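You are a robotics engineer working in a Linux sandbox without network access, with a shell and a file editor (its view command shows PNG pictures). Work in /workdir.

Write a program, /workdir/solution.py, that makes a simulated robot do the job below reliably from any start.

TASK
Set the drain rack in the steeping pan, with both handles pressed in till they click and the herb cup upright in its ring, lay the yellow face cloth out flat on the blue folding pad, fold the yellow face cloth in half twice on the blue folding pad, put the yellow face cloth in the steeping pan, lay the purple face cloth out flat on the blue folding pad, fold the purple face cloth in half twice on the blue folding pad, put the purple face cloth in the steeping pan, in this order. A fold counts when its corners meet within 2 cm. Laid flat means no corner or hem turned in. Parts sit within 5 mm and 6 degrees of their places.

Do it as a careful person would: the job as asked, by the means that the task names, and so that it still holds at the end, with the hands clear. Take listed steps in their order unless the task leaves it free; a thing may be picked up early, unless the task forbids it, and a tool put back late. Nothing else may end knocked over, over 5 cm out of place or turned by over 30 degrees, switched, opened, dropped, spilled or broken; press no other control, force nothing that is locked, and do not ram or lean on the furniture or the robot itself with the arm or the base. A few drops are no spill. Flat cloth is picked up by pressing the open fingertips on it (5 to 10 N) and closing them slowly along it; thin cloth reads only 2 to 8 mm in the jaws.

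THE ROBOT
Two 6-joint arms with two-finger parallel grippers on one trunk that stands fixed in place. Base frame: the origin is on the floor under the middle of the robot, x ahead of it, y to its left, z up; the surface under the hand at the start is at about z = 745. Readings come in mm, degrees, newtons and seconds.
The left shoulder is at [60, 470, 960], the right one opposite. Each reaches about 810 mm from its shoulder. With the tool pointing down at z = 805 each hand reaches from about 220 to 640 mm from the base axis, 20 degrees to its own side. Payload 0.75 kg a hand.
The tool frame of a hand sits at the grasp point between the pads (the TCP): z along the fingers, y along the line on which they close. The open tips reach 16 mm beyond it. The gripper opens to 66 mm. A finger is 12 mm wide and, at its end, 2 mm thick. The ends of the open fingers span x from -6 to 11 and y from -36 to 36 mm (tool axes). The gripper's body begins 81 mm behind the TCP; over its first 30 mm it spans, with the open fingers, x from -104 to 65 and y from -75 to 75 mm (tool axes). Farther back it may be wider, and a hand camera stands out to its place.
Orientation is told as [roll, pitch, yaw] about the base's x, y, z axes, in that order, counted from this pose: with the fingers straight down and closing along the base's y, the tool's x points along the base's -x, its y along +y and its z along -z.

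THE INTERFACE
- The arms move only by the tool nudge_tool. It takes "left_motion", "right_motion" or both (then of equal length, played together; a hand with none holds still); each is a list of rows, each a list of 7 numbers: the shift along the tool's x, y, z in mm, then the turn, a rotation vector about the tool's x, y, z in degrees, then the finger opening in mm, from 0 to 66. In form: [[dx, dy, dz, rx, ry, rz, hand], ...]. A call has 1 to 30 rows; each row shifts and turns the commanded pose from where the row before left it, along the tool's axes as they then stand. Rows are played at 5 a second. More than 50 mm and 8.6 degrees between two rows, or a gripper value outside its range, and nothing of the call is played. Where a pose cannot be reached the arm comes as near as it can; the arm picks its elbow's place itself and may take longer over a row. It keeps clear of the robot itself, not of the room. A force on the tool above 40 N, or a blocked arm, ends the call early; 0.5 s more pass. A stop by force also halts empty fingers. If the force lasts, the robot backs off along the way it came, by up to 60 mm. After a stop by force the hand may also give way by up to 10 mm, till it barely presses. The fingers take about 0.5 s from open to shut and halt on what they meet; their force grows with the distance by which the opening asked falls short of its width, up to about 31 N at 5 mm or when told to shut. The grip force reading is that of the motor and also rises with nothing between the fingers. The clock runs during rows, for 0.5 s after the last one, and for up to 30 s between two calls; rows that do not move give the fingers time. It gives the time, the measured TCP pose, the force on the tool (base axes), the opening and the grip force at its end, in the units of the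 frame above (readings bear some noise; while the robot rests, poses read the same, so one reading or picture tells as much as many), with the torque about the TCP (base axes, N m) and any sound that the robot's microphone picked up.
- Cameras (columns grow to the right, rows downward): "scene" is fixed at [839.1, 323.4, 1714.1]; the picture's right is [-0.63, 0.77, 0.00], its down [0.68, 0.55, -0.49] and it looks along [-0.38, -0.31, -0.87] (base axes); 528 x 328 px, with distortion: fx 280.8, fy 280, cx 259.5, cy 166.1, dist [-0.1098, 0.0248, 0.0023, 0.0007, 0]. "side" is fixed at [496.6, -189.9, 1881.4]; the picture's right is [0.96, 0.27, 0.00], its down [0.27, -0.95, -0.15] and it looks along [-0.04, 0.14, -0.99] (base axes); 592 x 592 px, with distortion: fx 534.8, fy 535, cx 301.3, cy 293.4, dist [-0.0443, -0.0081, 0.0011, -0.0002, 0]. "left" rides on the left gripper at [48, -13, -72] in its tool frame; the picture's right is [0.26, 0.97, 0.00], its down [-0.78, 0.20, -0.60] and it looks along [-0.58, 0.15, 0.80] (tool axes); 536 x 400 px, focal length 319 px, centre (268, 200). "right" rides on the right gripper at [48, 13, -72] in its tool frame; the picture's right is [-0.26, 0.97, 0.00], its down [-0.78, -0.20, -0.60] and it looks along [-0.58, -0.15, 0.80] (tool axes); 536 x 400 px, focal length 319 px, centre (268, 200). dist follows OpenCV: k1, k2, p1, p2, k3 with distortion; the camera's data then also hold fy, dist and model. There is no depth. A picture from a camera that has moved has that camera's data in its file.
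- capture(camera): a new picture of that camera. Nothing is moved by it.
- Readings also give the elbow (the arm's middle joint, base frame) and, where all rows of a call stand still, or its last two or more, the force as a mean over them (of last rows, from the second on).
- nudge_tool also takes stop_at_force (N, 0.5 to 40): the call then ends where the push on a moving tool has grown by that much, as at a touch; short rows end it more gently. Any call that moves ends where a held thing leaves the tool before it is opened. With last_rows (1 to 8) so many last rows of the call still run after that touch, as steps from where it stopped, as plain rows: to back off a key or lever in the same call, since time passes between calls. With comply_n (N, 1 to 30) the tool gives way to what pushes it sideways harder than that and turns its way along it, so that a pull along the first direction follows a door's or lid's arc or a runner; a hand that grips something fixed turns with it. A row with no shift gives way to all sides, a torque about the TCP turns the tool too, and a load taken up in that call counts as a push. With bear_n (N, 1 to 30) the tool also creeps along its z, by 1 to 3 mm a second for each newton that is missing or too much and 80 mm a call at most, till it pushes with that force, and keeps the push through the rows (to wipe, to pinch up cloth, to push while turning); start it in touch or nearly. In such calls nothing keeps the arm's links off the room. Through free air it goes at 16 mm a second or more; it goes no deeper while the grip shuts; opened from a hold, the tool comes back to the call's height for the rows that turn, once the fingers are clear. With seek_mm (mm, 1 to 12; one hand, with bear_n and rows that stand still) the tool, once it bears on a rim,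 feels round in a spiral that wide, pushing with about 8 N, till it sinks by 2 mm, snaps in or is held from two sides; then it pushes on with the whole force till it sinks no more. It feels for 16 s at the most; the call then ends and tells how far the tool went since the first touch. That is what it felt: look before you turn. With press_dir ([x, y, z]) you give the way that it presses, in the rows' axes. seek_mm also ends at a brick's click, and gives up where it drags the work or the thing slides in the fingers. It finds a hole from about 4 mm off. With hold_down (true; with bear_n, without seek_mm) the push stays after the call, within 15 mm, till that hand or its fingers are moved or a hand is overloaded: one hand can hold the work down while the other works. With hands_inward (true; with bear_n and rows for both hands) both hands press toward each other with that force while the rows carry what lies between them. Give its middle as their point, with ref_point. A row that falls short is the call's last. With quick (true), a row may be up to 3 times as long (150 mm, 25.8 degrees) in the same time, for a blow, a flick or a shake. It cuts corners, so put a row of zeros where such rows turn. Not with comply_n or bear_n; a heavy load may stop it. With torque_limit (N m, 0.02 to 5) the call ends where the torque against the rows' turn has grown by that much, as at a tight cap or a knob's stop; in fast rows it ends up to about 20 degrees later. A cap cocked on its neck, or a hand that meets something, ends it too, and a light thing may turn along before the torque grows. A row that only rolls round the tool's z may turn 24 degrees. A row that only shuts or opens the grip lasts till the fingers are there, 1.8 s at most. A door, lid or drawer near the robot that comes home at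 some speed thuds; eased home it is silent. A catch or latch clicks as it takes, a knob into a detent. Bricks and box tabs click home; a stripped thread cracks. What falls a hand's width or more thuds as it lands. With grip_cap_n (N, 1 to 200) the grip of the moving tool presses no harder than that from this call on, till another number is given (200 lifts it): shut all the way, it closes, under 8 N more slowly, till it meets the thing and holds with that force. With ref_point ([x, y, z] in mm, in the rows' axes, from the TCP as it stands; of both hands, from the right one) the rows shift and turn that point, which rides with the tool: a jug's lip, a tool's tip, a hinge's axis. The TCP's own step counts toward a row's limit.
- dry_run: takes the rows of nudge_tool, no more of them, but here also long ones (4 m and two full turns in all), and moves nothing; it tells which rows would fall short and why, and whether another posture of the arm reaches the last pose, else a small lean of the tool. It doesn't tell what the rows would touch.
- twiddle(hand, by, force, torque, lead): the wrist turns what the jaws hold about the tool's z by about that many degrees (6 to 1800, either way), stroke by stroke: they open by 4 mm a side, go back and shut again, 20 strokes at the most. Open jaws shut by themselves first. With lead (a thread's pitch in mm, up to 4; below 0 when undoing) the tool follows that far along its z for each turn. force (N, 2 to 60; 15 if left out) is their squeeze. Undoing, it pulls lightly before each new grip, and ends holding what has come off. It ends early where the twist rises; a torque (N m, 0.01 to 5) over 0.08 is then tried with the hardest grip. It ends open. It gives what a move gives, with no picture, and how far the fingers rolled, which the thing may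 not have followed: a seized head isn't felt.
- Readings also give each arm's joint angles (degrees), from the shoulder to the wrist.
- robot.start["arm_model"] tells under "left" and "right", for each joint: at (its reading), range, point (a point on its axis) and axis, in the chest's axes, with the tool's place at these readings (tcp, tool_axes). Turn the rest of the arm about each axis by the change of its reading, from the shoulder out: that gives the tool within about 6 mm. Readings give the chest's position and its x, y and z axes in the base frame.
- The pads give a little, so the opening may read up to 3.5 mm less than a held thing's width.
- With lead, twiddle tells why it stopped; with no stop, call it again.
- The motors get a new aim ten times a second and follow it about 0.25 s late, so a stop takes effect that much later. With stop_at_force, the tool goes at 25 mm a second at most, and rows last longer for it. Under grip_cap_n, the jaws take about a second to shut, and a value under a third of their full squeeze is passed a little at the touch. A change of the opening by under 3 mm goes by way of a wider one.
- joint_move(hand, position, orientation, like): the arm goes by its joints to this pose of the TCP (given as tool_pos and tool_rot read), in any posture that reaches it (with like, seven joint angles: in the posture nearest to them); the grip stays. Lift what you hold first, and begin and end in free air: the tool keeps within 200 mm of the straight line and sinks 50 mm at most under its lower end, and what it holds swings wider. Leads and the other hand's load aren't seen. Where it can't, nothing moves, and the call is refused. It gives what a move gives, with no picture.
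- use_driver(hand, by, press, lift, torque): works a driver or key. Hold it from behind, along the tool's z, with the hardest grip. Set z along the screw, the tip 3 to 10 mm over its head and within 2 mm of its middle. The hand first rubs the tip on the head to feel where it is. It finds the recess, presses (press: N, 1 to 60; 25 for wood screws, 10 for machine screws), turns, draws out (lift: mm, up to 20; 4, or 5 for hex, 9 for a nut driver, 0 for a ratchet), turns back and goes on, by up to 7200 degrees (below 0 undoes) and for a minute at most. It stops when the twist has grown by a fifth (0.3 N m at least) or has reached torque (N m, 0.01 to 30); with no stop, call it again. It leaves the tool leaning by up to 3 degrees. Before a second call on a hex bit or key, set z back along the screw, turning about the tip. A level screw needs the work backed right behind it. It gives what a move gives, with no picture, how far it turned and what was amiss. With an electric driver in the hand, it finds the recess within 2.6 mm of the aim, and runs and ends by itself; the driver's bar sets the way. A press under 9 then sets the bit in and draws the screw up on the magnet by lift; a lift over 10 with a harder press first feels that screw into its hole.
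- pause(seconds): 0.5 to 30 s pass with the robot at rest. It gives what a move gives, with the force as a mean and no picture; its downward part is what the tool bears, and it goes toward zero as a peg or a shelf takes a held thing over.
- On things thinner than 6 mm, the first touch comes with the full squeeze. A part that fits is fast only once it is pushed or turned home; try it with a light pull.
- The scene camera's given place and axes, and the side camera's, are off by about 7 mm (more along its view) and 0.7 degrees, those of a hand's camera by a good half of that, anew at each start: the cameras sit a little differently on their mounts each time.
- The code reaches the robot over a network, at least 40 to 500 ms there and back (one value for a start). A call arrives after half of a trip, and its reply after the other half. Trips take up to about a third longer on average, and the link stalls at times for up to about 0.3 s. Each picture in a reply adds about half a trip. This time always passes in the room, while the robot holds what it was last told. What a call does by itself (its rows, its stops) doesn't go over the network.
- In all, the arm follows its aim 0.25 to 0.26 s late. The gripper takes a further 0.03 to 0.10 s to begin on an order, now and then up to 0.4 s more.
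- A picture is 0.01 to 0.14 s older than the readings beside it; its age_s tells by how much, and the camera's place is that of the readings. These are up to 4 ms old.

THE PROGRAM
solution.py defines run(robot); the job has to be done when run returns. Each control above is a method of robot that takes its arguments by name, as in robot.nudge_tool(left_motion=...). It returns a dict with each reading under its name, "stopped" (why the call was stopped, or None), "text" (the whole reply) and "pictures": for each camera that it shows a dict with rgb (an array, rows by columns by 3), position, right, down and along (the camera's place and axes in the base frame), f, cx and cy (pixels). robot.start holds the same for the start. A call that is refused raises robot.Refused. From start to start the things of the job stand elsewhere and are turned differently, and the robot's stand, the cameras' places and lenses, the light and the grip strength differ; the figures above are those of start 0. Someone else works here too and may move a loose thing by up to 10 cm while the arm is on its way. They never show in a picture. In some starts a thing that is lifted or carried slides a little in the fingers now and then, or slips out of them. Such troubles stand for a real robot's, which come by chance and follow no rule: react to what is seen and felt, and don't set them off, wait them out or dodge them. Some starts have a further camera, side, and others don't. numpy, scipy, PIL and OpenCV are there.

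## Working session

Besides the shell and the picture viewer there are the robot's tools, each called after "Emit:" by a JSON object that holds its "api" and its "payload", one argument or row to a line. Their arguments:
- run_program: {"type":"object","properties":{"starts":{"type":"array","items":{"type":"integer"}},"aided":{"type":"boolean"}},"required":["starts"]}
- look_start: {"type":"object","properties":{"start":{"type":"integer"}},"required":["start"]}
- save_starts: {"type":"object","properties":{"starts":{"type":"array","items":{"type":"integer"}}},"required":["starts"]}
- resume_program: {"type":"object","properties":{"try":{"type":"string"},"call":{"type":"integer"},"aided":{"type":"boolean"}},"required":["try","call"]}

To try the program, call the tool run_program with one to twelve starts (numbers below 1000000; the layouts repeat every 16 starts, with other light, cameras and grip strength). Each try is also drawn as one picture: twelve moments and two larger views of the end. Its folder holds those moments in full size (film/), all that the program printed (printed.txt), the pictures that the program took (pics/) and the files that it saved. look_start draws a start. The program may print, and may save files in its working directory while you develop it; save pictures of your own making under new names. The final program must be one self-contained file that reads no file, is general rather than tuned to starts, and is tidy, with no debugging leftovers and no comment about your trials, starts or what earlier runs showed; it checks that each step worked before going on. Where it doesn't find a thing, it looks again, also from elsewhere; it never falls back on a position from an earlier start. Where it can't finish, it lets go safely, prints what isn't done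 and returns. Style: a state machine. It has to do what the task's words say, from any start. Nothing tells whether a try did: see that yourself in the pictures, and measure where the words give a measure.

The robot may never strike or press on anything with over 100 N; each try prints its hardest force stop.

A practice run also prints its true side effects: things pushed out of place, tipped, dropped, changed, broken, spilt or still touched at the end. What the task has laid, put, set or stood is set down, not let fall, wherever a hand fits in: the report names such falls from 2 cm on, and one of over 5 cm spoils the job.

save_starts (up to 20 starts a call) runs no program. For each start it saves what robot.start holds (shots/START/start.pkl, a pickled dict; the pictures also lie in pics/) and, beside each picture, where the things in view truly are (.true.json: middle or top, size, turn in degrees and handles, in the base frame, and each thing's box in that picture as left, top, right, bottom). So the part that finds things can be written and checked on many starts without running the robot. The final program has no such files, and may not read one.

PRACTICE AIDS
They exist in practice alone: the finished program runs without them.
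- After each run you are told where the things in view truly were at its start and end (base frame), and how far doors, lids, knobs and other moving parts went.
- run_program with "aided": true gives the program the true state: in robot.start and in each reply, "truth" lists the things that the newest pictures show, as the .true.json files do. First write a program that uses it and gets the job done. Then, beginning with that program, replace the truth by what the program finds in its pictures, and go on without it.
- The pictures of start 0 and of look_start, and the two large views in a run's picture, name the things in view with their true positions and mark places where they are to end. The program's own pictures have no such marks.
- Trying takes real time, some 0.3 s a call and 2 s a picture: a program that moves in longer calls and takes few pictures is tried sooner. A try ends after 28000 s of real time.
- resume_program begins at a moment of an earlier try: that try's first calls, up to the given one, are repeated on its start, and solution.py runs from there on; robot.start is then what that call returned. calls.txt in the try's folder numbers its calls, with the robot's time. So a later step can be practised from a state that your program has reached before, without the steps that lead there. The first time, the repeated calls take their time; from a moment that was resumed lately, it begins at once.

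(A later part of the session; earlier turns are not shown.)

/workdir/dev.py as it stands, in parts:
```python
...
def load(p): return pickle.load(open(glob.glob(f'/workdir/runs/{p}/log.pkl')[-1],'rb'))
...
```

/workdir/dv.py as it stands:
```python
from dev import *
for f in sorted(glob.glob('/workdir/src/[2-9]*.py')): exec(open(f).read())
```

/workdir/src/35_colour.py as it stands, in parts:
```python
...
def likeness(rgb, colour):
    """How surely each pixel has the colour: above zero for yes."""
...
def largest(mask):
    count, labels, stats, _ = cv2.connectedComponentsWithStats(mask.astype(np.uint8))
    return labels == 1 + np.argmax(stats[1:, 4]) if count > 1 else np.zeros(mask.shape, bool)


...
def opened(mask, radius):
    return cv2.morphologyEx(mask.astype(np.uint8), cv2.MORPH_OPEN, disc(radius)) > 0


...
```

```bash
cd /workdir; cat src/10_base.py src/20_kin.py src/25_body.py
```

```text
import copy
import itertools
import math

import cv2
import numpy as np
from scipy import ndimage
from scipy.optimize import least_squares
from scipy.spatial.transform import Rotation

UP = np.array([0.0, 0.0, 1.0])
FINGERS_DOWN = np.diag([-1.0, 1.0, -1.0])


# ---------------------------------------------------------------- geometry

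def vec(*values):
    return np.array(values, float)


def norm(v):
    return float(np.linalg.norm(v))


def unit(v):
    v = np.asarray(v, float)
    return v / max(norm(v), 1e-9)


def level(point, z):
    return vec(point[0], point[1], z)


def heading(degrees):
    return vec(math.cos(math.radians(degrees)), math.sin(math.radians(degrees)), 0.0)


def bearing(v):
    return math.degrees(math.atan2(v[1], v[0]))


def wrap(degrees, period=360.0):
    return (degrees + period / 2) % period - period / 2


def turn(rotvec_degrees):
    return cv2.Rodrigues(np.radians(np.asarray(rotvec_degrees, float)))[0]


def rotvec(matrix):
    return Rotation.from_matrix(matrix).as_rotvec(degrees=True)


class Pose:
    """A rigid placement: position p in mm, and axes in the columns of R."""

    def __init__(self, p, R):
        self.p = np.array(p, float)
        self.R = np.array(R, float)

    def __matmul__(self, other):
        return Pose(self.p + self.R @ other.p, self.R @ other.R)

    def inverse(self):
        return Pose(-self.R.T @ self.p, self.R.T)

    def apply(self, points):
        return np.asarray(points, float) @ self.R.T + self.p

    def shifted(self, shift):
        return Pose(self.p + shift, self.R)

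    def toward(self, other, share):
        return Pose(self.p + share * (other.p - self.p), turn(share * rotvec(other.R @ self.R.T)) @ self.R)


WORLD = Pose(np.zeros(3), np.eye(3))


def tilted(azimuth, lean):
    """Tool axes with the fingers leant from straight down toward an azimuth, closing level across it."""
    return turn(UP * azimuth) @ turn([0, -lean, 0]) @ FINGERS_DOWN


def angle_about(axis, a, b):
    return math.degrees(math.atan2(np.cross(a, b) @ axis, a @ b))


class Picture:
    """An image with its lens and the pose of its camera (x right, y down, z along)."""

    def __init__(self, data):
        self.rgb = np.ascontiguousarray(data["rgb"], np.uint8)
        axes = np.column_stack([data["right"], data["down"], data["along"]])
        self.pose = Pose(data["position"], Rotation.from_matrix(axes).as_matrix())
        self.K = np.array([[data["f"], 0, data["cx"] - 0.5], [0, data.get("fy", data["f"]), data["cy"] - 0.5], [0, 0, 1]])
        self.dist = np.array(data.get("dist", np.zeros(5)), float)

    def project(self, points, pose=None):
        pose = pose or self.pose
        q = (np.asarray(points, float) - pose.p) @ pose.R
        xy = q[..., :2] / np.maximum(q[..., 2:], 1.0)
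        if self.dist.any():
            k1, k2, p1, p2, k3 = self.dist
            x, y = xy[..., 0], xy[..., 1]
            r2 = np.minimum(x * x + y * y, 2.0)
            gain = 1 + r2 * (k1 + r2 * (k2 + r2 * k3))
            xy = np.stack([x * gain + 2 * p1 * x * y + p2 * (r2 + 2 * x * x),
                           y * gain + p1 * (r2 + 2 * y * y) + 2 * p2 * x * y], -1)
        return xy * np.diag(self.K)[:2] + self.K[:2, 2]

    def rays(self, pixels):
        pixels = np.asarray(pixels, float)
        xy = cv2.undistortPoints(pixels.reshape(-1, 1, 2), self.K, self.dist).reshape(pixels.shape)
        return np.concatenate([xy, np.ones(pixels.shape[:-1] + (1,))], -1) @ self.pose.R.T

    def at_height(self, pixels, z):
        rays = self.rays(pixels)
        return self.pose.p + rays * ((z - self.pose.p[2]) / np.minimum(rays[..., 2], -1e-3))[..., None]


# ---------------------------------------------------------------- the arm's build

UPPER_ARM, FOREARM, HAND_LENGTH = 305.9, 300.0, 199.7


def arm_frames(shoulder, tool):
    """A point on each of the six joints and its axis, with the elbow up."""
    wrist = tool.p - HAND_LENGTH * tool.R[:, 2]
    span = min(norm(wrist - shoulder), UPPER_ARM + FOREARM - 0.1)
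    out = unit(wrist - shoulder)
    side = unit(np.cross(UP, out))
    along = (UPPER_ARM ** 2 - FOREARM ** 2 + span ** 2) / (2 * span)
    elbow = shoulder + along * out + math.sqrt(max(UPPER_ARM ** 2 - along ** 2, 0)) * np.cross(out, side)
    forearm = unit(wrist - elbow)
    pitch = unit(np.cross(forearm, tool.R[:, 2]))
    return (np.array([shoulder, shoulder, elbow, wrist, wrist, wrist]),
            np.array([UP, side, side, forearm, pitch, tool.R[:, 2]]))


def swung(shoulder, tool, degrees):
    """The tool's pose after each joint has turned by so many degrees."""
    points, axes = arm_frames(shoulder, tool)
    p, R = tool.p, tool.R
    for point, axis, angle in zip(points[::-1], axes[::-1], degrees[::-1]):
        step = turn(axis * angle)
        p, R = point + step @ (p - point), step @ R
    return Pose(p, R)


def joint_steps(shoulder, tool, goal):
    """The joints' turns, in degrees, that lead from a tool pose to one nearby."""
    points, axes = arm_frames(shoulder, tool)
    jacobian = np.vstack([np.cross(axes, tool.p - points).T / HAND_LENGTH, axes.T])
    gap = np.concatenate([np.degrees(goal.p - tool.p) / HAND_LENGTH, rotvec(goal.R @ tool.R.T)])
    return np.linalg.solve(jacobian.T @ jacobian + 1e-4 * np.eye(6), jacobian.T @ gap)


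# An arm's errors: six joint zeros, the foot's shift and tilt, two link lengths, the camera's shift and turn.
ERROR_SPREAD = vec(1, 0.5, 0.6, 2.5, 2, 2, 4, 4, 2.5, 0.4, 0.4, 1, 1, 3, 3, 4, 0.25, 0.25, 0.25)


def true_tool(shoulder, reading, errors):
    """Where the tool truly is when the motors give this reading."""
    points, axes = arm_frames(shoulder, reading)
    tool = swung(shoulder, reading, errors[:6])
    tilt = turn([errors[9], errors[10], 0])
    longer = errors[11] * unit(points[2] - shoulder) + errors[12] * axes[3]
    return Pose(shoulder + errors[6:9] + tilt @ (tool.p + longer - shoulder), tilt @ tool.R)


def true_mount(mount, errors):
    return mount @ Pose(errors[13:16], turn(errors[16:19]))


# ---------------------------------------------------------------- moving

OPEN = 66.0
FINGER_TIP = vec(7.7, 33.4, 17.0)
TIP_MIDDLE = vec(3.5, 0.0, 16.5)
FRICTION = vec(0.18, 1.15, 0.62, 0.2, 0.33, 0.28)
LONGEST = 582.0


class Hand:
    """One arm: what it reads, what it was told, and where it truly is."""

    def __init__(self, side, start):
        self.side = side
        self.sign = 1 if side == "left" else -1
        self.shoulder = vec(*start["arm_model"][side]["point"][1]) + start["chest position"]
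        self.errors = np.zeros(len(ERROR_SPREAD))
        self.friction = FRICTION.copy()
        self.droop = vec(0, -0.25, -0.1, 0, 0.05, 0)
        self.way = np.zeros(6)
        self.take(start)
        self.command = self.reading
        self.mount = self.reading.inverse() @ Picture(start["pictures"][side]).pose
        self.asked = min(self.opening, OPEN)
        self.goal = self.pose

    def take(self, reply):
        angles = Rotation.from_euler("xyz", reply[self.side + "_tool_rot"], degrees=True)
        self.reading = Pose(reply[self.side + "_tool_pos"], angles.as_matrix() @ FINGERS_DOWN)
        self.opening = float(reply[self.side + "_opening"])
        self.force = vec(*reply.get(self.side + "_mean force", reply[self.side + "_ft_force"]))

    @property
    def pose(self):
        return true_tool(self.shoulder, self.reading, self.errors)

    def reading_for(self, pose):
        reading = pose
        for _ in range(4):
            found = true_tool(self.shoulder, reading, self.errors)
            reading = Pose(reading.p + pose.p - found.p, pose.R @ found.R.T @ reading.R)
        return reading

    def stretch(self, pose):
        """How far the wrist would be from the shoulder."""
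        return norm(pose.p - HAND_LENGTH * pose.R[:, 2] - self.shoulder)

    def margin(self, pose):
        """How far a pose lies inside what the arm does with ease, in mm or degrees; below zero it lies outside."""
        points, axes = arm_frames(self.shoulder, pose)
        bend = angle_about(axes[4], axes[3], axes[5])
        return min(LONGEST - self.stretch(pose), norm((points[3] - self.shoulder)[:2]) - 150, bend - 20, 118 - bend,
                   120 - abs(angle_about(axes[3], axes[1], axes[4])), 160 - abs(angle_about(axes[5], axes[4], pose.R[:, 1])))

    def balls(self, pose=None):
        """Rows of centre and radius that together enclose the arm."""
        pose = pose or self.pose
        shoulder, _, elbow, wrist = arm_frames(self.shoulder, pose)[0][:4]
        links = np.vstack([np.linspace(shoulder, elbow, 8), np.linspace(elbow, wrist, 8), np.linspace(wrist, pose.p, 7)[:4]])
        half = self.opening / 2
        gripper = np.array([(2, side * (half + flare), z, radius) for side in (-1, 1)
                            for flare, z, radius in ((1, 11, 9), (7, 0, 12), (12, -15, 17), (17, -35, 24), (10, -65, 36))]
                           + [(48, 0, -72, 36), (-70, 0, -96, 42), (0, 45, -96, 42), (0, -45, -96, 42)])
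        return np.vstack([np.column_stack([links, np.full(len(links), 52.0)]),
                          np.column_stack([pose.apply(gripper[:, :3]), gripper[:, 3]])])

    @property
    def tips(self):
        return self.pose.apply(TIP_MIDDLE)

    def within_reach(self, pose):
        """The pose, drawn level toward the shoulder as far as the arm is too short for it."""
        wrist = pose.p - HAND_LENGTH * pose.R[:, 2] - self.shoulder
        excess = norm(wrist[:2]) - math.sqrt(max((LONGEST + 3) ** 2 - wrist[2] ** 2, 0))
        return pose.shifted(-max(excess, 0) * unit(wrist * (1, 1, 0)))

    def between(self, a, b, count):
        """Poses from one to another; the tool swings about the upright the way that its wrist can go."""
        facings = [bearing(np.cross(pose.R[:, 1], UP)) for pose in (a, b)]
        outward = [bearing(pose.p - self.shoulder) for pose in (a, b)]
        swing = wrap(facings[1] - outward[1]) - wrap(facings[0] - outward[0]) + wrap(outward[1] - outward[0])
        unswung = Pose(b.p, turn(-UP * swing) @ b.R)
        poses = [(a.toward(unswung, share), share) for share in np.linspace(0, 1, count + 1)[1:]]
        return [Pose(pose.p, turn(UP * swing * share) @ pose.R) for pose, share in poses]

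    def row_to(self, command, opening):
        step = self.command.inverse() @ command
        shift, spin = step.p, rotvec(step.R)
        shift, spin = shift * min(1, 49.5 / max(norm(shift), 1)), spin * min(1, 8.5 / max(norm(spin), 1))
        self.command = self.command @ Pose(shift, turn(spin))
        self.asked = float(np.clip(opening, 0, OPEN))
        return [*map(float, shift), *map(float, spin), self.asked]

    def commands(self, poses, ease):
        """Commands that lead each joint by its friction, and at last let it rest where it is wanted."""
        result, before = [], self.reading
        for pose in poses:
            wanted = self.reading_for(pose)
            steps = joint_steps(self.shoulder, before, wanted)
            if np.abs(steps).max() > 0.02 or not result:
                self.way = np.clip(steps / 0.08, -1, 1)
            result.append(swung(self.shoulder, wanted, self.droop + self.friction * self.way))
            before = wanted
        self.goal = poses[-1]
        return result + ([result[-1], swung(self.shoulder, before, self.droop)] if ease else [])

    def learn(self):
        """After a free move, correct each joint's lead by what it fell short."""
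        short = np.clip(joint_steps(self.shoulder, self.reading, self.reading_for(self.goal)), -1, 1)
        self.droop = np.clip(self.droop + 0.4 * short, -2.5, 2.5)
        self.friction = np.clip(self.friction + 0.3 * short * self.way, 0.3 * FRICTION, 2 * FRICTION)

    def aim(self, point, lean, toward=0.0, twist=0.0):
        """Tool axes at a point: leant away from the shoulder, that lean swung by toward, the tool turned by twist."""
        outward = bearing(point - self.shoulder)
        return turn(heading(outward + toward + 90) * -lean) @ turn(UP * (outward + twist)) @ FINGERS_DOWN

    def viewpoint(self, point, distance, lean=0.0, toward=0.0, twist=0.0):
        """A pose from which the camera sees a point between the fingertips, leant more if the arm is too short."""
        sight = unit(TIP_MIDDLE - self.mount.p)
        while True:
            R = self.aim(point, lean, toward, twist)
            pose = Pose(point - R @ (self.mount.p + sight * distance), R)
            if self.stretch(pose) < LONGEST - 10 or lean > 60:
                return pose
            lean, toward = lean + 2, toward * 0.95


class Body:
    """Both arms and the cameras."""

    def __init__(self, robot):
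        self.robot = robot
        self.left, self.right = Hand("left", robot.start), Hand("right", robot.start)
        self.hands = (self.left, self.right)
        self.fixed = [name for name in ("scene", "side") if name in robot.start["pictures"]]
        self.heard = ""

    def gap(self, poses):
        """The room left between the arms when they take these poses."""
        a, b = (hand.balls(poses.get(hand)) for hand in self.hands)
        return float((np.linalg.norm(a[:, None, :3] - b[:, :3], axis=2) - a[:, 3:] - b[:, 3]).min())

    def other(self, hand):
        return self.right if hand is self.left else self.left

    def play(self, rows, **options):
        """Play rows for each hand named; tells why they were stopped, if they were."""
        for first in range(0, len(next(iter(rows.values()))), 30):
            motions = {hand.side + "_motion": part[first:first + 30] for hand, part in rows.items()}
            reply = self.robot.nudge_tool(**motions, **options)
            self.heard += reply["text"]
            for hand in self.hands:
                hand.take(reply)
                if hand.side + " hand out of reach" in reply["text"]:
                    hand.command = swung(hand.shoulder, hand.reading, hand.droop + 0.5 * hand.friction * hand.way)
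                    hand.goal = hand.pose
            if reply["stopped"]:
                for hand in rows:
                    hand.command, hand.goal = hand.reading, hand.pose
                return reply["stopped"]
        return None

    def travel(self, ways, speed=170.0, spin=30.0, opening=None, ease=True, free=True, **options):
        """Lead each hand through its poses; the hands keep in step."""
        starts = {hand: hand.pose for hand in ways}
        tracks = {hand: [] for hand in ways}
        for leg in range(max(map(len, ways.values()))):
            ends = {hand: way[min(leg, len(way) - 1)] for hand, way in ways.items()}
            seconds = 0.2
            for hand in ways:
                first = hand.between(starts[hand], ends[hand], 4)[0]
                seconds = max(seconds, 4 * norm(first.p - starts[hand].p) / speed,
                              4 * norm(rotvec(first.R @ starts[hand].R.T)) / spin)
            for hand in ways:
                tracks[hand] += map(hand.within_reach, hand.between(starts[hand], ends[hand], math.ceil(5 * seconds)))
            starts = ends
        rows = {hand: [hand.row_to(command, hand.asked if opening is None else opening)
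                       for command in hand.commands(track, ease)] for hand, track in tracks.items()}
        stopped = self.play(rows, **options)
        if ease and free and not stopped:
            for hand in ways:
                hand.learn()
        return stopped

    def go(self, hand, *poses, **options):
        return self.travel({hand: poses}, **options)

    def settle(self, goals, within=1.0, tries=3):
        """Repeat the last bit of a free move until the hands are where they should be."""
        for _ in range(tries):
            off = {hand: [pose] for hand, pose in goals.items() if norm((hand.pose.p - pose.p) * (1, 1, 0.3)) > within}
            if not off:
                break
            self.travel(off)

    def reset(self, hand, pose):
        """Go to a pose in free air by the joints, which also tells the command exactly."""
        command = hand.reading_for(pose)
        angles = Rotation.from_matrix(command.R @ FINGERS_DOWN).as_euler("xyz", degrees=True)
        reply = self.robot.joint_move(hand=hand.side, position=command.p.tolist(), orientation=angles.tolist())
        for each in self.hands:
            each.take(reply)
        hand.command, hand.goal = (hand.reading, hand.pose) if reply["stopped"] else (command, pose)

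    def grip(self, hands, opening, seconds=0.2, **options):
        count = max(1, round(5 * seconds))
        return self.play({hand: [hand.row_to(hand.command, width) for width in np.linspace(hand.asked, opening, count + 1)[1:]]
                          for hand in hands}, **options)

    def look(self, source):
        """A new picture from a hand or a fixed camera, placed in the true frame."""
        if isinstance(source, str):
            picture = Picture(self.robot.capture(camera=source)["pictures"][source])
            picture.tool = None
        else:
            picture = Picture(self.robot.capture(camera=source.side)["pictures"][source.side])
            source.reading = picture.reading = picture.pose @ source.mount.inverse()
            picture.tool, picture.opening = source.pose, source.opening
            picture.pose = picture.tool @ true_mount(source.mount, source.errors)
        picture.balls = np.vstack([hand.balls() for hand in self.hands if hand is not source])
        return picture
```

```bash
cd /workdir; cat src/35_colour.py src/70_cloth_vision.py src/50_grasp.py
```

```text
# ---------------------------------------------------------------- colours and top views

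TABLE_Z, PAD_Z = 745.0, 749.0
PAD_HALF = vec(185.0, 190.0)


def tints(rgb):
    """Red over green and blue over green as logarithms, and the brightness."""
    rgb = np.asarray(rgb, np.float32) + 3
    return np.log(rgb[..., 0] / rgb[..., 1]), np.log(rgb[..., 2] / rgb[..., 1]), rgb.max(-1) - 3


def likeness(rgb, colour):
    """How surely each pixel has the colour: above zero for yes."""
    red, blue, bright = tints(rgb)
    if colour == "yellow":
        margin = np.minimum((-blue - 0.98) / 0.5, (red + 0.08) / 0.2)
    elif colour == "purple":
        margin = np.minimum((blue - 0.25) / 0.25, (red - 0.12) / 0.25)
    elif colour == "blue":
        margin = np.minimum((blue - red - 0.12) / 0.25, np.minimum(-red - 0.1, blue + 0.12) / 0.12)
    else:
        margin = np.minimum((-red - 0.14) / 0.2, (-blue - 0.4) / 0.2)
    return np.clip(np.minimum(margin, (bright - 14) / 10), -1, 1)


class Chart:
    """A grid of level cells over a part of the table; rows go with y and columns with x."""

    def __init__(self, centre, half, step):
        self.step = step
        self.origin = np.asarray(centre[:2], float) - half
        size = (2 * np.ones(2) * half / step).astype(int) + 1
        self.xy = self.origin + step * np.dstack(np.meshgrid(np.arange(size[0]), np.arange(size[1])))

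    def points(self, z):
        return np.dstack([self.xy, np.full(self.xy.shape[:2], z)])

    def view(self, picture, z):
        return sample(picture.rgb, picture.project(self.points(z)))

    def cell(self, points):
        return (np.asarray(points)[..., :2] - self.origin) / self.step

    def place(self, cells):
        return self.origin + self.step * np.asarray(cells, float)


WORKTOP = Chart(vec(545, 0), vec(325, 700), 4.0)


def largest(mask):
    count, labels, stats, _ = cv2.connectedComponentsWithStats(mask.astype(np.uint8))
    return labels == 1 + np.argmax(stats[1:, 4]) if count > 1 else np.zeros(mask.shape, bool)


def disc(radius):
    return cv2.getStructuringElement(cv2.MORPH_ELLIPSE, (2 * int(radius) + 1,) * 2)


def opened(mask, radius):
    return cv2.morphologyEx(mask.astype(np.uint8), cv2.MORPH_OPEN, disc(radius)) > 0


def rough_pad(picture):
    """The middle of the blue patch on the worktop, or None."""
    blue = opened(likeness(np.nan_to_num(WORKTOP.view(picture, PAD_Z)), "blue") > 0.2, 2)
    blue &= WORKTOP.xy[..., 0] > 265
    patch = largest(cv2.dilate(blue.astype(np.uint8), disc(12))) & blue
    if patch.sum() * WORKTOP.step ** 2 < 15000:
        return None
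    xy = WORKTOP.xy[patch]
    return np.append(np.percentile(xy, [1, 99], axis=0).mean(0), PAD_Z)


# ---------------------------------------------------------------- seeing a cloth

TOP_VIEW = Chart(vec(530, 0), vec(340, 720), 2.0)
CLOTH_Z = PAD_Z + 2
SIDE = 275.0


def robot_mask(picture):
    """The pixels that the robot's arms and fingers may cover."""
    mask = np.zeros(picture.rgb.shape[:2], np.uint8) if picture.tool is None else finger_mask(picture).astype(np.uint8)
    for *centre, radius in picture.balls:
        ray = centre - picture.pose.p
        if ray @ picture.pose.R[:, 2] > radius:
            across = Rotation.align_vectors([unit(ray)], [UP])[0].apply(circle(np.zeros(3), radius, 12))
            cv2.fillConvexPoly(mask, np.clip(picture.project(centre + across), -3000, 3000).astype(np.int32), 1)
    return mask > 0


def colour_field(picture, colour):
    """Above zero where a pixel has the colour, and NaN where the robot hides what is there."""
    field = likeness(cv2.GaussianBlur(picture.rgb, (0, 0), 0.7), colour)
    return np.where(robot_mask(picture) & (field < 0.3), np.nan, field)


def enclosed(points):
    return cv2.contourArea(np.array(points)[:, :2].astype(np.float32))


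class Corner:
    """A bend of an outline: where its edges meet, which way it points, and how like a cloth's own corner it is."""

    def __init__(self, rim, index):
        arms = [rim[(index + way * np.arange(3, 21)) % len(rim)] for way in (1, -1)]
        middles = [arm.mean(0) for arm in arms]
        ways = [unit(arm[-7:].mean(0) - arm[:7].mean(0)) for arm in arms]
        meeting = middles[0] + ways[0] * np.linalg.lstsq(np.transpose(ways), middles[1] - middles[0], rcond=1e-3)[0][0]
        bow = max(np.abs(np.cross(arm - middle, way)).max() for arm, middle, way in zip(arms, middles, ways))
        self.index = index
        self.angle = abs(angle_about(UP, *ways))
        self.outward = -unit(ways[0] + ways[1])
        self.bluntness = np.linalg.norm(rim - meeting, axis=1).min()
        self.point = meeting if self.bluntness < 6 else rim[index]
        self.neatness = math.exp(-((self.angle - 90) / 22) ** 2 - (self.bluntness / 10) ** 2 - (bow / 5) ** 2)


class Patch:
    """The part of the worktop that has a colour in all pictures that show it."""

    def __init__(self, pictures, colour, z=CLOTH_Z):
        points = TOP_VIEW.points(z)
        field = np.fmin.reduce([sample(colour_field(picture, colour), picture.project(points)) for picture in pictures])
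        mask = opened(np.nan_to_num(field, nan=-1) > 0, 1)
        mask = ndimage.binary_fill_holes(largest(cv2.morphologyEx(mask.astype(np.uint8), cv2.MORPH_CLOSE, disc(2))))
        self.cells = points[mask]
        self.area = len(self.cells) * TOP_VIEW.step ** 2
        self.unseen = points[mask & ndimage.binary_dilation(np.isnan(field) & ~mask, iterations=2)]
        self.inside = TOP_VIEW.step * (ndimage.distance_transform_edt(mask) - ndimage.distance_transform_edt(~mask))
        self.found = self.area > 2500
        if self.found:
            self.middle = self.cells.mean(0)
            self.rim = self.trace(mask, z)
            self.corners = [Corner(self.rim, index) for index in self.bends()]

    @staticmethod
    def trace(mask, z):
        """The outline, anticlockwise and in steps of 2 mm."""
        cells = max(cv2.findContours(mask.astype(np.uint8), cv2.RETR_EXTERNAL, cv2.CHAIN_APPROX_NONE)[0], key=len)[::-1, 0]
        xy = ndimage.gaussian_filter1d(TOP_VIEW.place(cells), 1, axis=0, mode="wrap")
        run = np.cumsum(np.linalg.norm(xy - np.roll(xy, 1, 0), axis=1))
        steps = np.arange(0, run[-1], 2.0)
        return np.column_stack([*(np.interp(steps, run, part, period=run[-1]) for part in xy.T), np.full(len(steps), z)])

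    def bends(self):
        ahead, back = (np.roll(self.rim, shift, 0) - self.rim for shift in (-13, 13))
        angles = np.degrees(np.arctan2(np.cross(ahead, back)[:, 2], (ahead * back).sum(1))) % 360
        return np.flatnonzero((angles == ndimage.minimum_filter1d(angles, 27, mode="wrap")) & (angles < 150))

    def depth(self, points):
        """How far points lie inside the outline."""
        return np.nan_to_num(sample(self.inside, TOP_VIEW.cell(points)), nan=-99)

    def stray(self, a, b):
        """How far the outline strays from the straight line between two corners, by the way round that strays less."""
        away = np.abs(np.cross(np.roll(self.rim, -a.index, 0) - a.point, unit(b.point - a.point))[:, 2])
        return min(part.max() for part in np.split(away, [(b.index - a.index) % len(away)]))

    def quad(self):
        """The four corners that span the most of it, anticlockwise from the near right one; None if it has fewer."""
        four = max(itertools.combinations(self.corners, 4), key=lambda four: enclosed([c.point for c in four]), default=None)
        if four is None:
            return None
        first = int(np.argmin([corner.point[0] + corner.point[1] for corner in four]))
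        return four[first:] + four[:first]

    def lies_flat(self):
        """True if the outline is a whole square with four sharp corners."""
        quad = self.quad()
        if quad is None or min(corner.neatness for corner in quad) < 0.45:
            return False
        points = np.array([corner.point for corner in quad])
        sides = np.linalg.norm(points - np.roll(points, 1, 0), axis=1)
        return sides.min() > max(0.95 * sides.max(), 0.88 * SIDE) and self.area > 0.95 * np.mean(np.sort(sides)[1:]) ** 2


def hanging_length(picture, colour, top):
    """How far a cloth hangs down from the point where it is held."""
    rows, columns = np.nonzero(opened(np.nan_to_num(colour_field(picture, colour), nan=-1) > 0.2, 2))
    if len(rows) < 50:
        return 0.0
    rays = picture.rays(np.column_stack([columns, rows]))
    points = picture.pose.p + rays * ((rays[:, :2] @ (top - picture.pose.p)[:2]) / (rays[:, :2] ** 2).sum(1))[:, None]
    near = np.linalg.norm((points - top)[:, :2], axis=1) < 130
    return float(top[2] - points[near, 2].min(initial=top[2]))


def find_pad(pictures):
    """The pose of the blue pad, or None unless its outline shows whole."""
    patch = Patch(pictures, "blue", PAD_Z)
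    if patch.area < 30000:
        return None
    centre, size, angle = cv2.minAreaRect(patch.rim[:, :2].astype(np.float32))
    if np.abs(vec(*size) - PAD_HALF.sum()).max() > 25:
        return None
    return Pose(vec(*centre, PAD_Z), turn(UP * wrap(angle, 90)))


# ---------------------------------------------------------------- choosing a grasp

PADS = vec(2.5, 0.0, 6.5)
HAND_BODY = np.array([(x, y, -81) for x in (-104, -60, 0, 65) for y in (-75, -35, 0, 35, 75)]
                     + [(x, y, -62) for x in (35, 65) for y in (-35, 0, 35)], float)
FINGER_BODY = np.array([(x * widen, flare * part, z) for x in (-6, 11) for part in (0, 0.5, 1)
                        for z, flare, widen in ((17, 3, 1), (8, 10, 1.1), (0, 17, 1.2), (-15, 28, 1.5), (-40, 40, 2))])


def gripping(point, R):
    return Pose(point - R @ PADS, R)


def clearance(pose, opening, posts):
    """The least distance of the hand from the table and from posts given as (x, y, top, radius)."""
    fingers = FINGER_BODY + vec(0, opening / 2, 0)
    points = pose.apply(np.vstack([HAND_BODY, fingers, fingers * (1, -1, 1)]))
    posts = np.reshape(posts, (-1, 4))
    gaps = np.maximum(np.linalg.norm(points[:, None, :2] - posts[:, :2], axis=2) - posts[:, 3], points[:, 2:] - posts[:, 2])
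    return min(gaps.min(initial=99), points[:, 2].min() - PAD_Z - PLATE_Z)


def merit(hand, pose, opening, posts, rise=30.0):
    """How well a pose suits: clear of things, within reach also a little higher, and not twisted far."""
    margin = min(hand.margin(pose), hand.margin(pose.shifted(UP * rise)))
    twist = abs(wrap(bearing(np.cross(pose.R[:, 1], UP)) - bearing(pose.p - hand.shoulder)))
    room = clearance(pose, opening, posts)
    strain = max(hand.stretch(pose.shifted(UP * rise)) - 540, 0)
    return min(room, 14) + 3 * min(room - 4, 0) + 4 * min(margin, 0) - 0.04 * twist - 0.15 * strain


def best_azimuth(hand, point, lean, opening, posts):
    outward = bearing(point - hand.shoulder)
    return max((merit(hand, gripping(point, tilted(azimuth, lean)), opening, posts), azimuth)
               for azimuth in outward + np.arange(-120, 121, 10.0))


def plan_transfer(hand, source, target, opening, posts):
    """One lean and two azimuths for taking an upright thing at one place and setting it at another."""
    plans = []
    for lean in range(0, 51, 5):
        (first, take), (second, put) = (best_azimuth(hand, point, lean, opening, posts) for point in (source, target))
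        plans.append((first + second - 0.3 * abs(lean - 15), lean, take, put))
    return max(plans)[1:]
```

Emit:
{"api": "resume_program", "payload": {
  "try": "013_start1",
  "call": 217,
  "aided": true
}}

```text
start 1: the program ran to its end; ended at 442 s after 36 calls; force stops 0; side effects: none; picture: runs/014_start1/film.png
truly, at the start (base frame, mm): drain rack middle [525.0, -59.0, 765.0], turned 135.0 degrees; herb cup middle [299.0, -431.0, 774.0], turned -85.0 degrees; lifting handle middle [352.0, -553.0, 778.0], turned 76.0 degrees; lifting handle middle [313.0, -21.0, 782.0], turned -112.0 degrees; face cloth middle [333.0, 266.0, 768.0], its own corners [[323.0, 336.0, 748.0], [282.0, 244.0, 748.0], [408.0, 188.0, 748.0], [339.0, 369.0, 763.0]], 25% lying open; blue folding pad top [445.0, -45.0, 749.0], turned 90.0 degrees; pan top [495.0, -380.0, 749.0], turned -90.0 degrees; face cloth middle [550.0, 310.0, 767.0], its own corners [[584.0, 310.0, 749.0], [512.0, 231.0, 748.0], [556.0, 407.0, 777.0], [545.0, 449.0, 751.0]], 26% lying open; steeping pan middle [495.0, -380.0, 770.0], turned -90.0 degrees
truly, at the end (base frame, mm): drain rack middle [496.0, -380.0, 765.0], turned 90.0 degrees; herb cup middle [612.0, -313.0, 787.0], turned -97.0 degrees; lifting handle middle [616.0, -379.0, 797.0], turned 85.0 degrees; lifting handle middle [376.0, -381.0, 797.0], turned -175.0 degrees; face cloth middle [483.0, -390.0, 776.0], its own corners [[425.0, -429.0, 762.0], [422.0, -332.0, 769.0], [425.0, -314.0, 766.0], [413.0, -331.0, 761.0]], 24% lying open; blue folding pad top [445.0, -45.0, 749.0], turned 90.0 degrees; pan top [496.0, -380.0, 749.0], turned 90.0 degrees; face cloth middle [550.0, 310.0, 767.0],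 its own corners [[584.0, 310.0, 749.0], [512.0, 231.0, 748.0], [556.0, 407.0, 777.0], [545.0, 449.0, 751.0]], 26% lying open; steeping pan middle [496.0, -380.0, 770.0], turned -90.0 degrees
```

Emit:
{"api": "resume_program", "payload": {
  "try": "013_start1",
  "call": 217,
  "aided": true
}}

```text
start 1: the program ran to its end; ended at 432 s after 36 calls; force stops 1, the hardest at 40 N; side effects: none; picture: runs/015_start1/film.png
truly, at the start (base frame, mm): drain rack middle [525.0, -59.0, 765.0], turned 135.0 degrees; herb cup middle [299.0, -431.0, 774.0], turned -85.0 degrees; lifting handle middle [352.0, -553.0, 778.0], turned 76.0 degrees; lifting handle middle [313.0, -21.0, 782.0], turned -112.0 degrees; face cloth middle [333.0, 266.0, 768.0], its own corners [[323.0, 336.0, 748.0], [282.0, 244.0, 748.0], [408.0, 188.0, 748.0], [339.0, 369.0, 763.0]], 25% lying open; blue folding pad top [445.0, -45.0, 749.0], turned 90.0 degrees; pan top [495.0, -380.0, 749.0], turned -90.0 degrees; face cloth middle [550.0, 310.0, 767.0], its own corners [[584.0, 310.0, 749.0], [512.0, 231.0, 748.0], [556.0, 407.0, 777.0], [545.0, 449.0, 751.0]], 26% lying open; steeping pan middle [495.0, -380.0, 770.0], turned -90.0 degrees
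truly, at the end (base frame, mm): drain rack middle [496.0, -380.0, 765.0], turned 90.0 degrees; herb cup middle [612.0, -313.0, 787.0], turned -97.0 degrees; lifting handle middle [616.0, -379.0, 797.0], turned 85.0 degrees; lifting handle middle [376.0, -381.0, 797.0], turned -175.0 degrees; face cloth middle [471.0, -380.0, 771.0], its own corners [[388.0, -405.0, 767.0], [400.0, -436.0, 765.0], [393.0, -418.0, 768.0], [404.0, -452.0, 767.0]], 28% lying open; blue folding pad top [445.0, -45.0, 749.0], turned 90.0 degrees; pan top [496.0, -380.0, 749.0], turned 90.0 degrees; face cloth middle [550.0, 310.0, 767.0], its own corners [[584.0, 310.0, 749.0], [512.0, 231.0, 748.0], [556.0, 407.0, 777.0], [545.0, 449.0, 751.0]], 26% lying open; steeping pan middle [496.0, -380.0, 770.0], turned -90.0 degrees
```

```bash
cd /workdir; cat runs/014_start1/dev.log | cut -c1-260; echo; cat runs/015_start1/dev.log | cut -c1-260; cat cl; cat tmp/v.py
```

```text
ASSEMBLED 0
== cloth yellow only=('right','right'),end_span=46,end_rim=5,stow_span=64,stow_rim=5 14:54:07
I [7] fold1 area 48 flat False unseen 0 [[300, -161], [435, -161], [436, 105], [302, 104]] [8, 9, 9, 8]
  C  [[296, 108, 760], [295, -163, 758], [293, -157, 768], [304, 112, 763]] sides [271, 11, 269, 9] open 0.51 top 768.0
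> fold_twice [7] t=375.6 real=7
  P r corner [368, -161] 89 spot [368, -136] az 5 rel 5 lean 12 off [-0.5, -0.3, -1.2] F [-1.0, 2.0, 22.0] shut [2.5, -0.5, -1.0] tab 48 jaw 6.4
  C pinched [[295, 106, 759], [307, -169, 754], [310, -171, 763], [301, 101, 763]] sides [275, 9, 272, 8] open 0.47 top 786.0
  E r [374.2, 32.8, 771.3] err [2.7, 0.0, 0.3] 6.3
  C held [[295, 106, 758], [309, 4, 787], [305, 14, 792], [302, 101, 763]] sides [106, 11, 91, 9] open 0.26 top 799.0
I [21] fold2 area 25 flat False unseen 0 [[304, -36], [438, -29], [435, 99], [301, 102]] [8, 6, 7, 7]
  C  [[294, 106, 757], [297, 84, 768], [305, 105, 765], [301, 101, 761]] sides [24, 22, 6, 9] open 0.26 top 792.0
  SPREAD 22
> stow [21] t=399.9 real=62
  P r corner [302, 33] 82 spot [340, 34] az 94 rel 3 lean 12 off [-0.6, 0.0, -0.5] F [5.0, 7.0, 10.0] shut [0.2, -0.4, -1.4] tab 69 jaw 12.3
  C pinched [[294, 106, 757], [304, 75, 776], [298, 93, 769], [293, 85, 758]] sides [37, 20, 14, 21] open 0.24 top 802.0
  E r [462.1, -377.9, 781.8] err [0.1, 0.4, -2.2] 11.4
  C held [[424, -430, 762], [433, -332, 773], [429, -315, 766], [417, -333, 761]] sides [99, 18, 22, 97] open 0.22 top 812.0
  C stowed [[425, -429, 762], [422, -332, 769], [425, -314, 766], [413, -331, 761]] sides [97, 18, 21, 98] open 0.24 top 806.0
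  SPREAD 115
14:56:54

ASSEMBLED 0
== cloth yellow only=('right','left'),end_span=50,end_rim=-8,stow_span=60,stow_rim=-10 14:57:25
I [7] fold1 area 48 flat False unseen 0 [[299, -163], [435, -161], [437, 105], [302, 104]] [8, 9, 8, 8]
  C  [[296, 108, 760], [295, -163, 758], [293, -157, 768], [304, 112, 763]] sides [271, 11, 269, 9] open 0.51 top 768.0
> fold_twice [7] t=375.6 real=6
  P r corner [370, 104] 90 spot [370, 90] az 21 rel 21 lean 36 off [0.1, 1.3, 3.7] F [8.0, 19.0, 4.0] shut [5.4, -4.1, 3.8] tab 38 jaw 8.0
  C pinched [[311, 106, 766], [295, -163, 760], [294, -151, 765], [325, 106, 761]] sides [269, 13, 258, 14] open 0.47 top 782.0
  E r [374.7, -105.1, 770.0] err [1.0, -0.8, -1.0] 7.8
  C held [[322, -74, 804], [295, -163, 760], [294, -151, 765], [336, -74, 793]] sides [102, 13, 92, 17] open 0.25 top 806.0
I [20] fold2 area 26 flat False unseen 0 [[322, -178], [448, -155], [439, -40], [304, -27]] [0, 8, 7, 8]
  C  [[291, -144, 768], [295, -162, 759], [295, -150, 762], [310, -179, 757]] sides [20, 12, 33, 41] open 0.27 top 784.0
  SPREAD 39
> stow [20] t=400.8 real=66
   # 24 nudge_tool 408.9 stopped in row 3 (right hand): the force on the tool passed its limit at 40 N (the readings are from after the stop); the commanded pose is now the measured one []
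  P r corner [313, -102] 85 spot [320, -102] az 95 rel -1 lean 12 off [-0.5, -0.7, 1.9] F [-2.0, -1.0, 27.0] shut [2.4, -0.3, 3.3] tab 36 jaw 10.8
  C pinched [[304, -136, 816], [291, -145, 769], [297, -140, 795], [301, -172, 793]] sides [49, 27, 32, 42] open 0.23 top 827.0
  E r [447.0, -377.7, 785.5] err [1.2, 3.3, 1.5] 10.7
  C held [[433, -405, 825], [406, -418, 778], [421, -411, 810], [421, -443, 815]] sides [55, 36, 32, 41] open 0.23 top 833.0
  C stowed [[388, -405, 767], [400, -436, 765], [393, -418, 768], [404, -452, 767]] sides [33, 19, 35, 49] open 0.28 top 792.0
  SPREAD 49
14:59:48
#!/bin/bash
# cl RUN START [pattern] [width]: cloth part of the log
sed -n '/ASSEMBLED/,$p' runs/$1_start$2/dev.log | grep -v "stops so far: [0-9]*, the hardest at [0-9]* N'\]$" | grep -E "${3:-.}" | sed -E 's/([0-9])\.[0-9]+/\1/g; s/real=[0-9]+//; s/, /,/g; s/\],\[/ /g; s/\[\[/[/g; s/\]\]/]/g; s/  +/ /g' | cut -c1-${4:-150}
from dv import *
import sys
run,lo,hi=sys.argv[1],int(sys.argv[2]),int(sys.argv[3])
cam=sys.argv[4].split(',') if len(sys.argv)>4 and sys.argv[4]!='-' else None
P=pics(run,lo,hi,cam)
cols=int(sys.argv[5]) if len(sys.argv)>5 else 4
w=int(sys.argv[6]) if len(sys.argv)>6 else 380
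showp(P[:24],cols,w); print(len(P))
```

```bash
cd /workdir; ./py tmp/v.py 014_start1 0 99 - 4 400
```

```text
11
```

View /workdir/tmp/a.png

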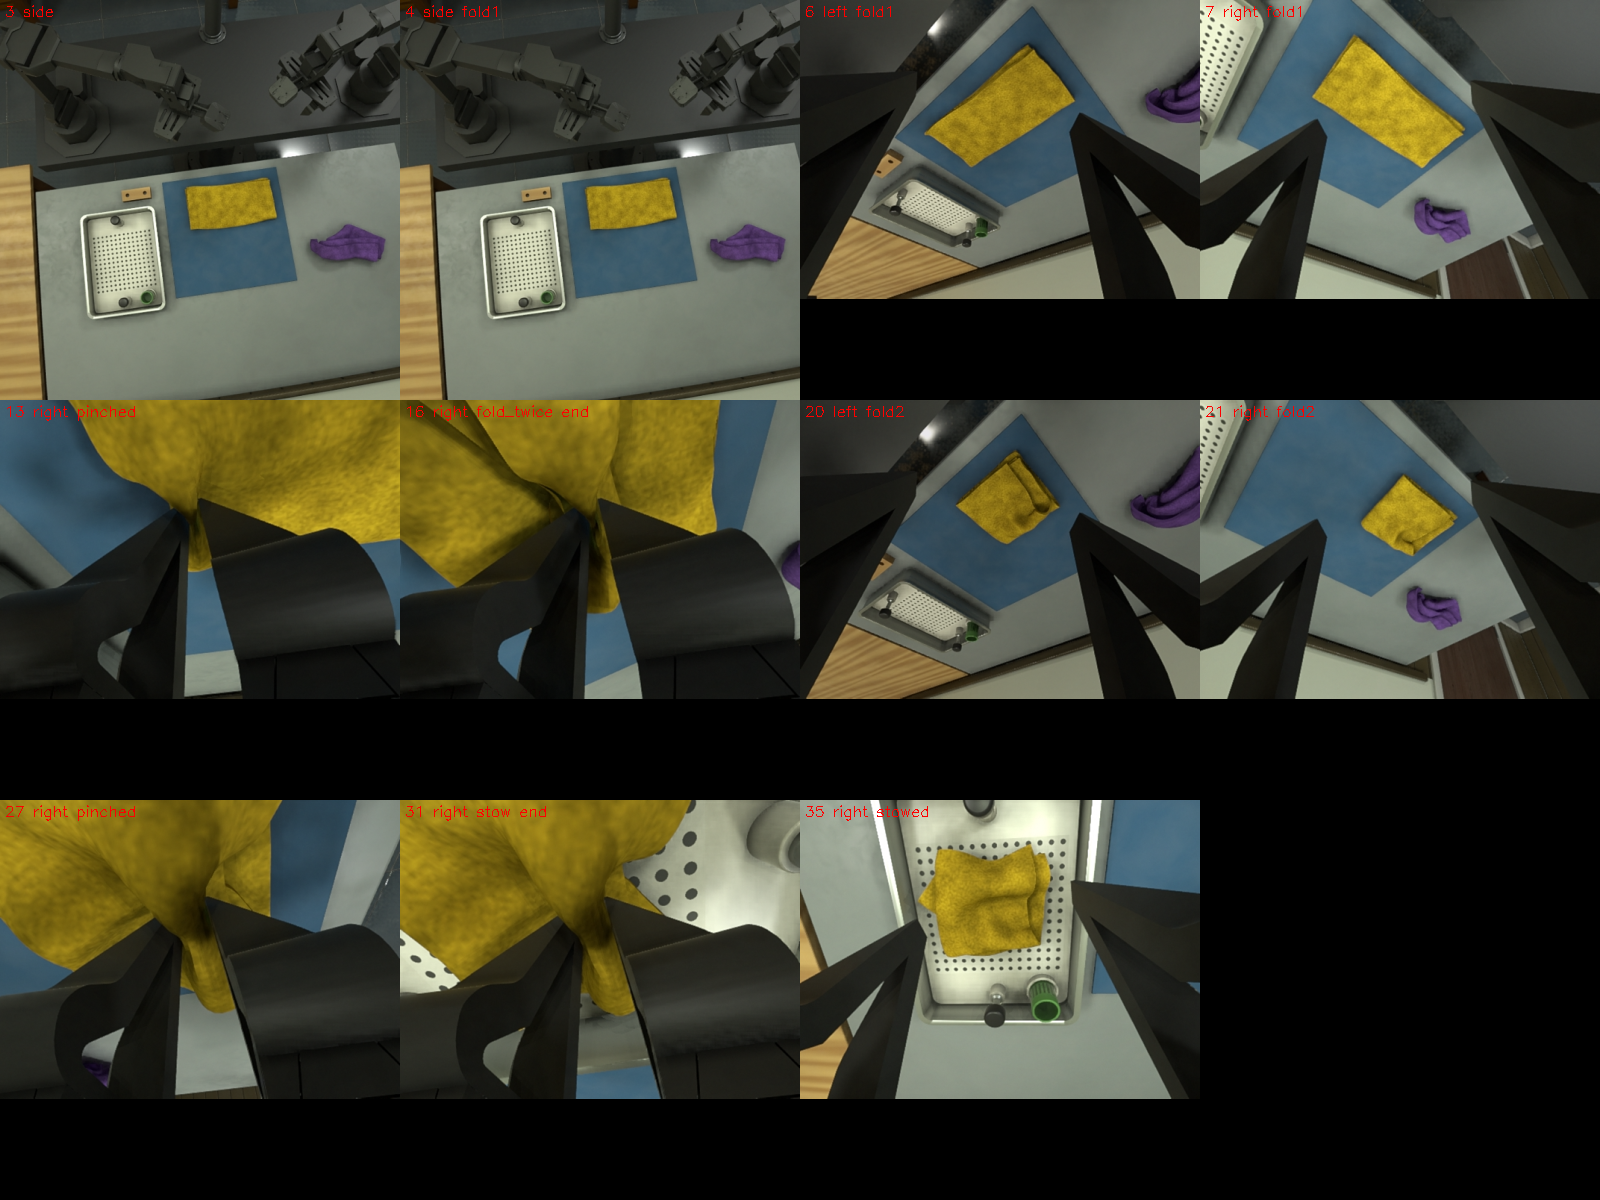

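```bash
cd /workdir; cat dv.py; cat > tmp/c.py <<'E'
from dv import *
import sys
# crop around yellow/purple in pictures: run n n n
out=[]
for a in sys.argv[1:]:
    run,n=a.split(':'); d=pickle.load(open(f'/workdir/runs/{run}/P/{int(n):04d}.pkl','rb')); im=cv2.imdecode(d['rgb'],1)
    m=largest(opened(likeness(im,'yellow')>0.2,2)); ys,xs=np.nonzero(m); cx,cy=(xs.min()+xs.max())//2,(ys.min()+ys.max())//2; r=max(np.ptp(xs),np.ptp(ys))//2+15
    c=cv2.getRectSubPix(im,(2*int(r),2*int(r)),(float(cx),float(cy))); out.append(cv2.resize(c,(400,400),interpolation=cv2.INTER_CUBIC))
while len(out)%4 and len(out)>4: out.append(np.zeros_like(out[0]))
cv2.imwrite('/workdir/tmp/a.png',np.vstack([np.hstack(out[i:i+4]) for i in range(0,len(out),4)])[...,::-1])
E
./py tmp/c.py 014_start1:20 014_start1:21 015_start1:19 015_start1:20; ls runs/014_start1/film runs/014_start1
```

```text
from dev import *
for f in sorted(glob.glob('/workdir/src/[2-9]*.py')): exec(open(f).read())
runs/014_start1:
P
calls.txt
dev.log
film
film.png
pics
printed.txt
solution.py

runs/014_start1/film:
00_0s.png
01_25s.png
02_51s.png
03_74s.png
04_98s.png
05_126s.png
06_151s.png
07_188s.png
08_235s.png
09_291s.png
10_361s.png
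11_442s.png
```

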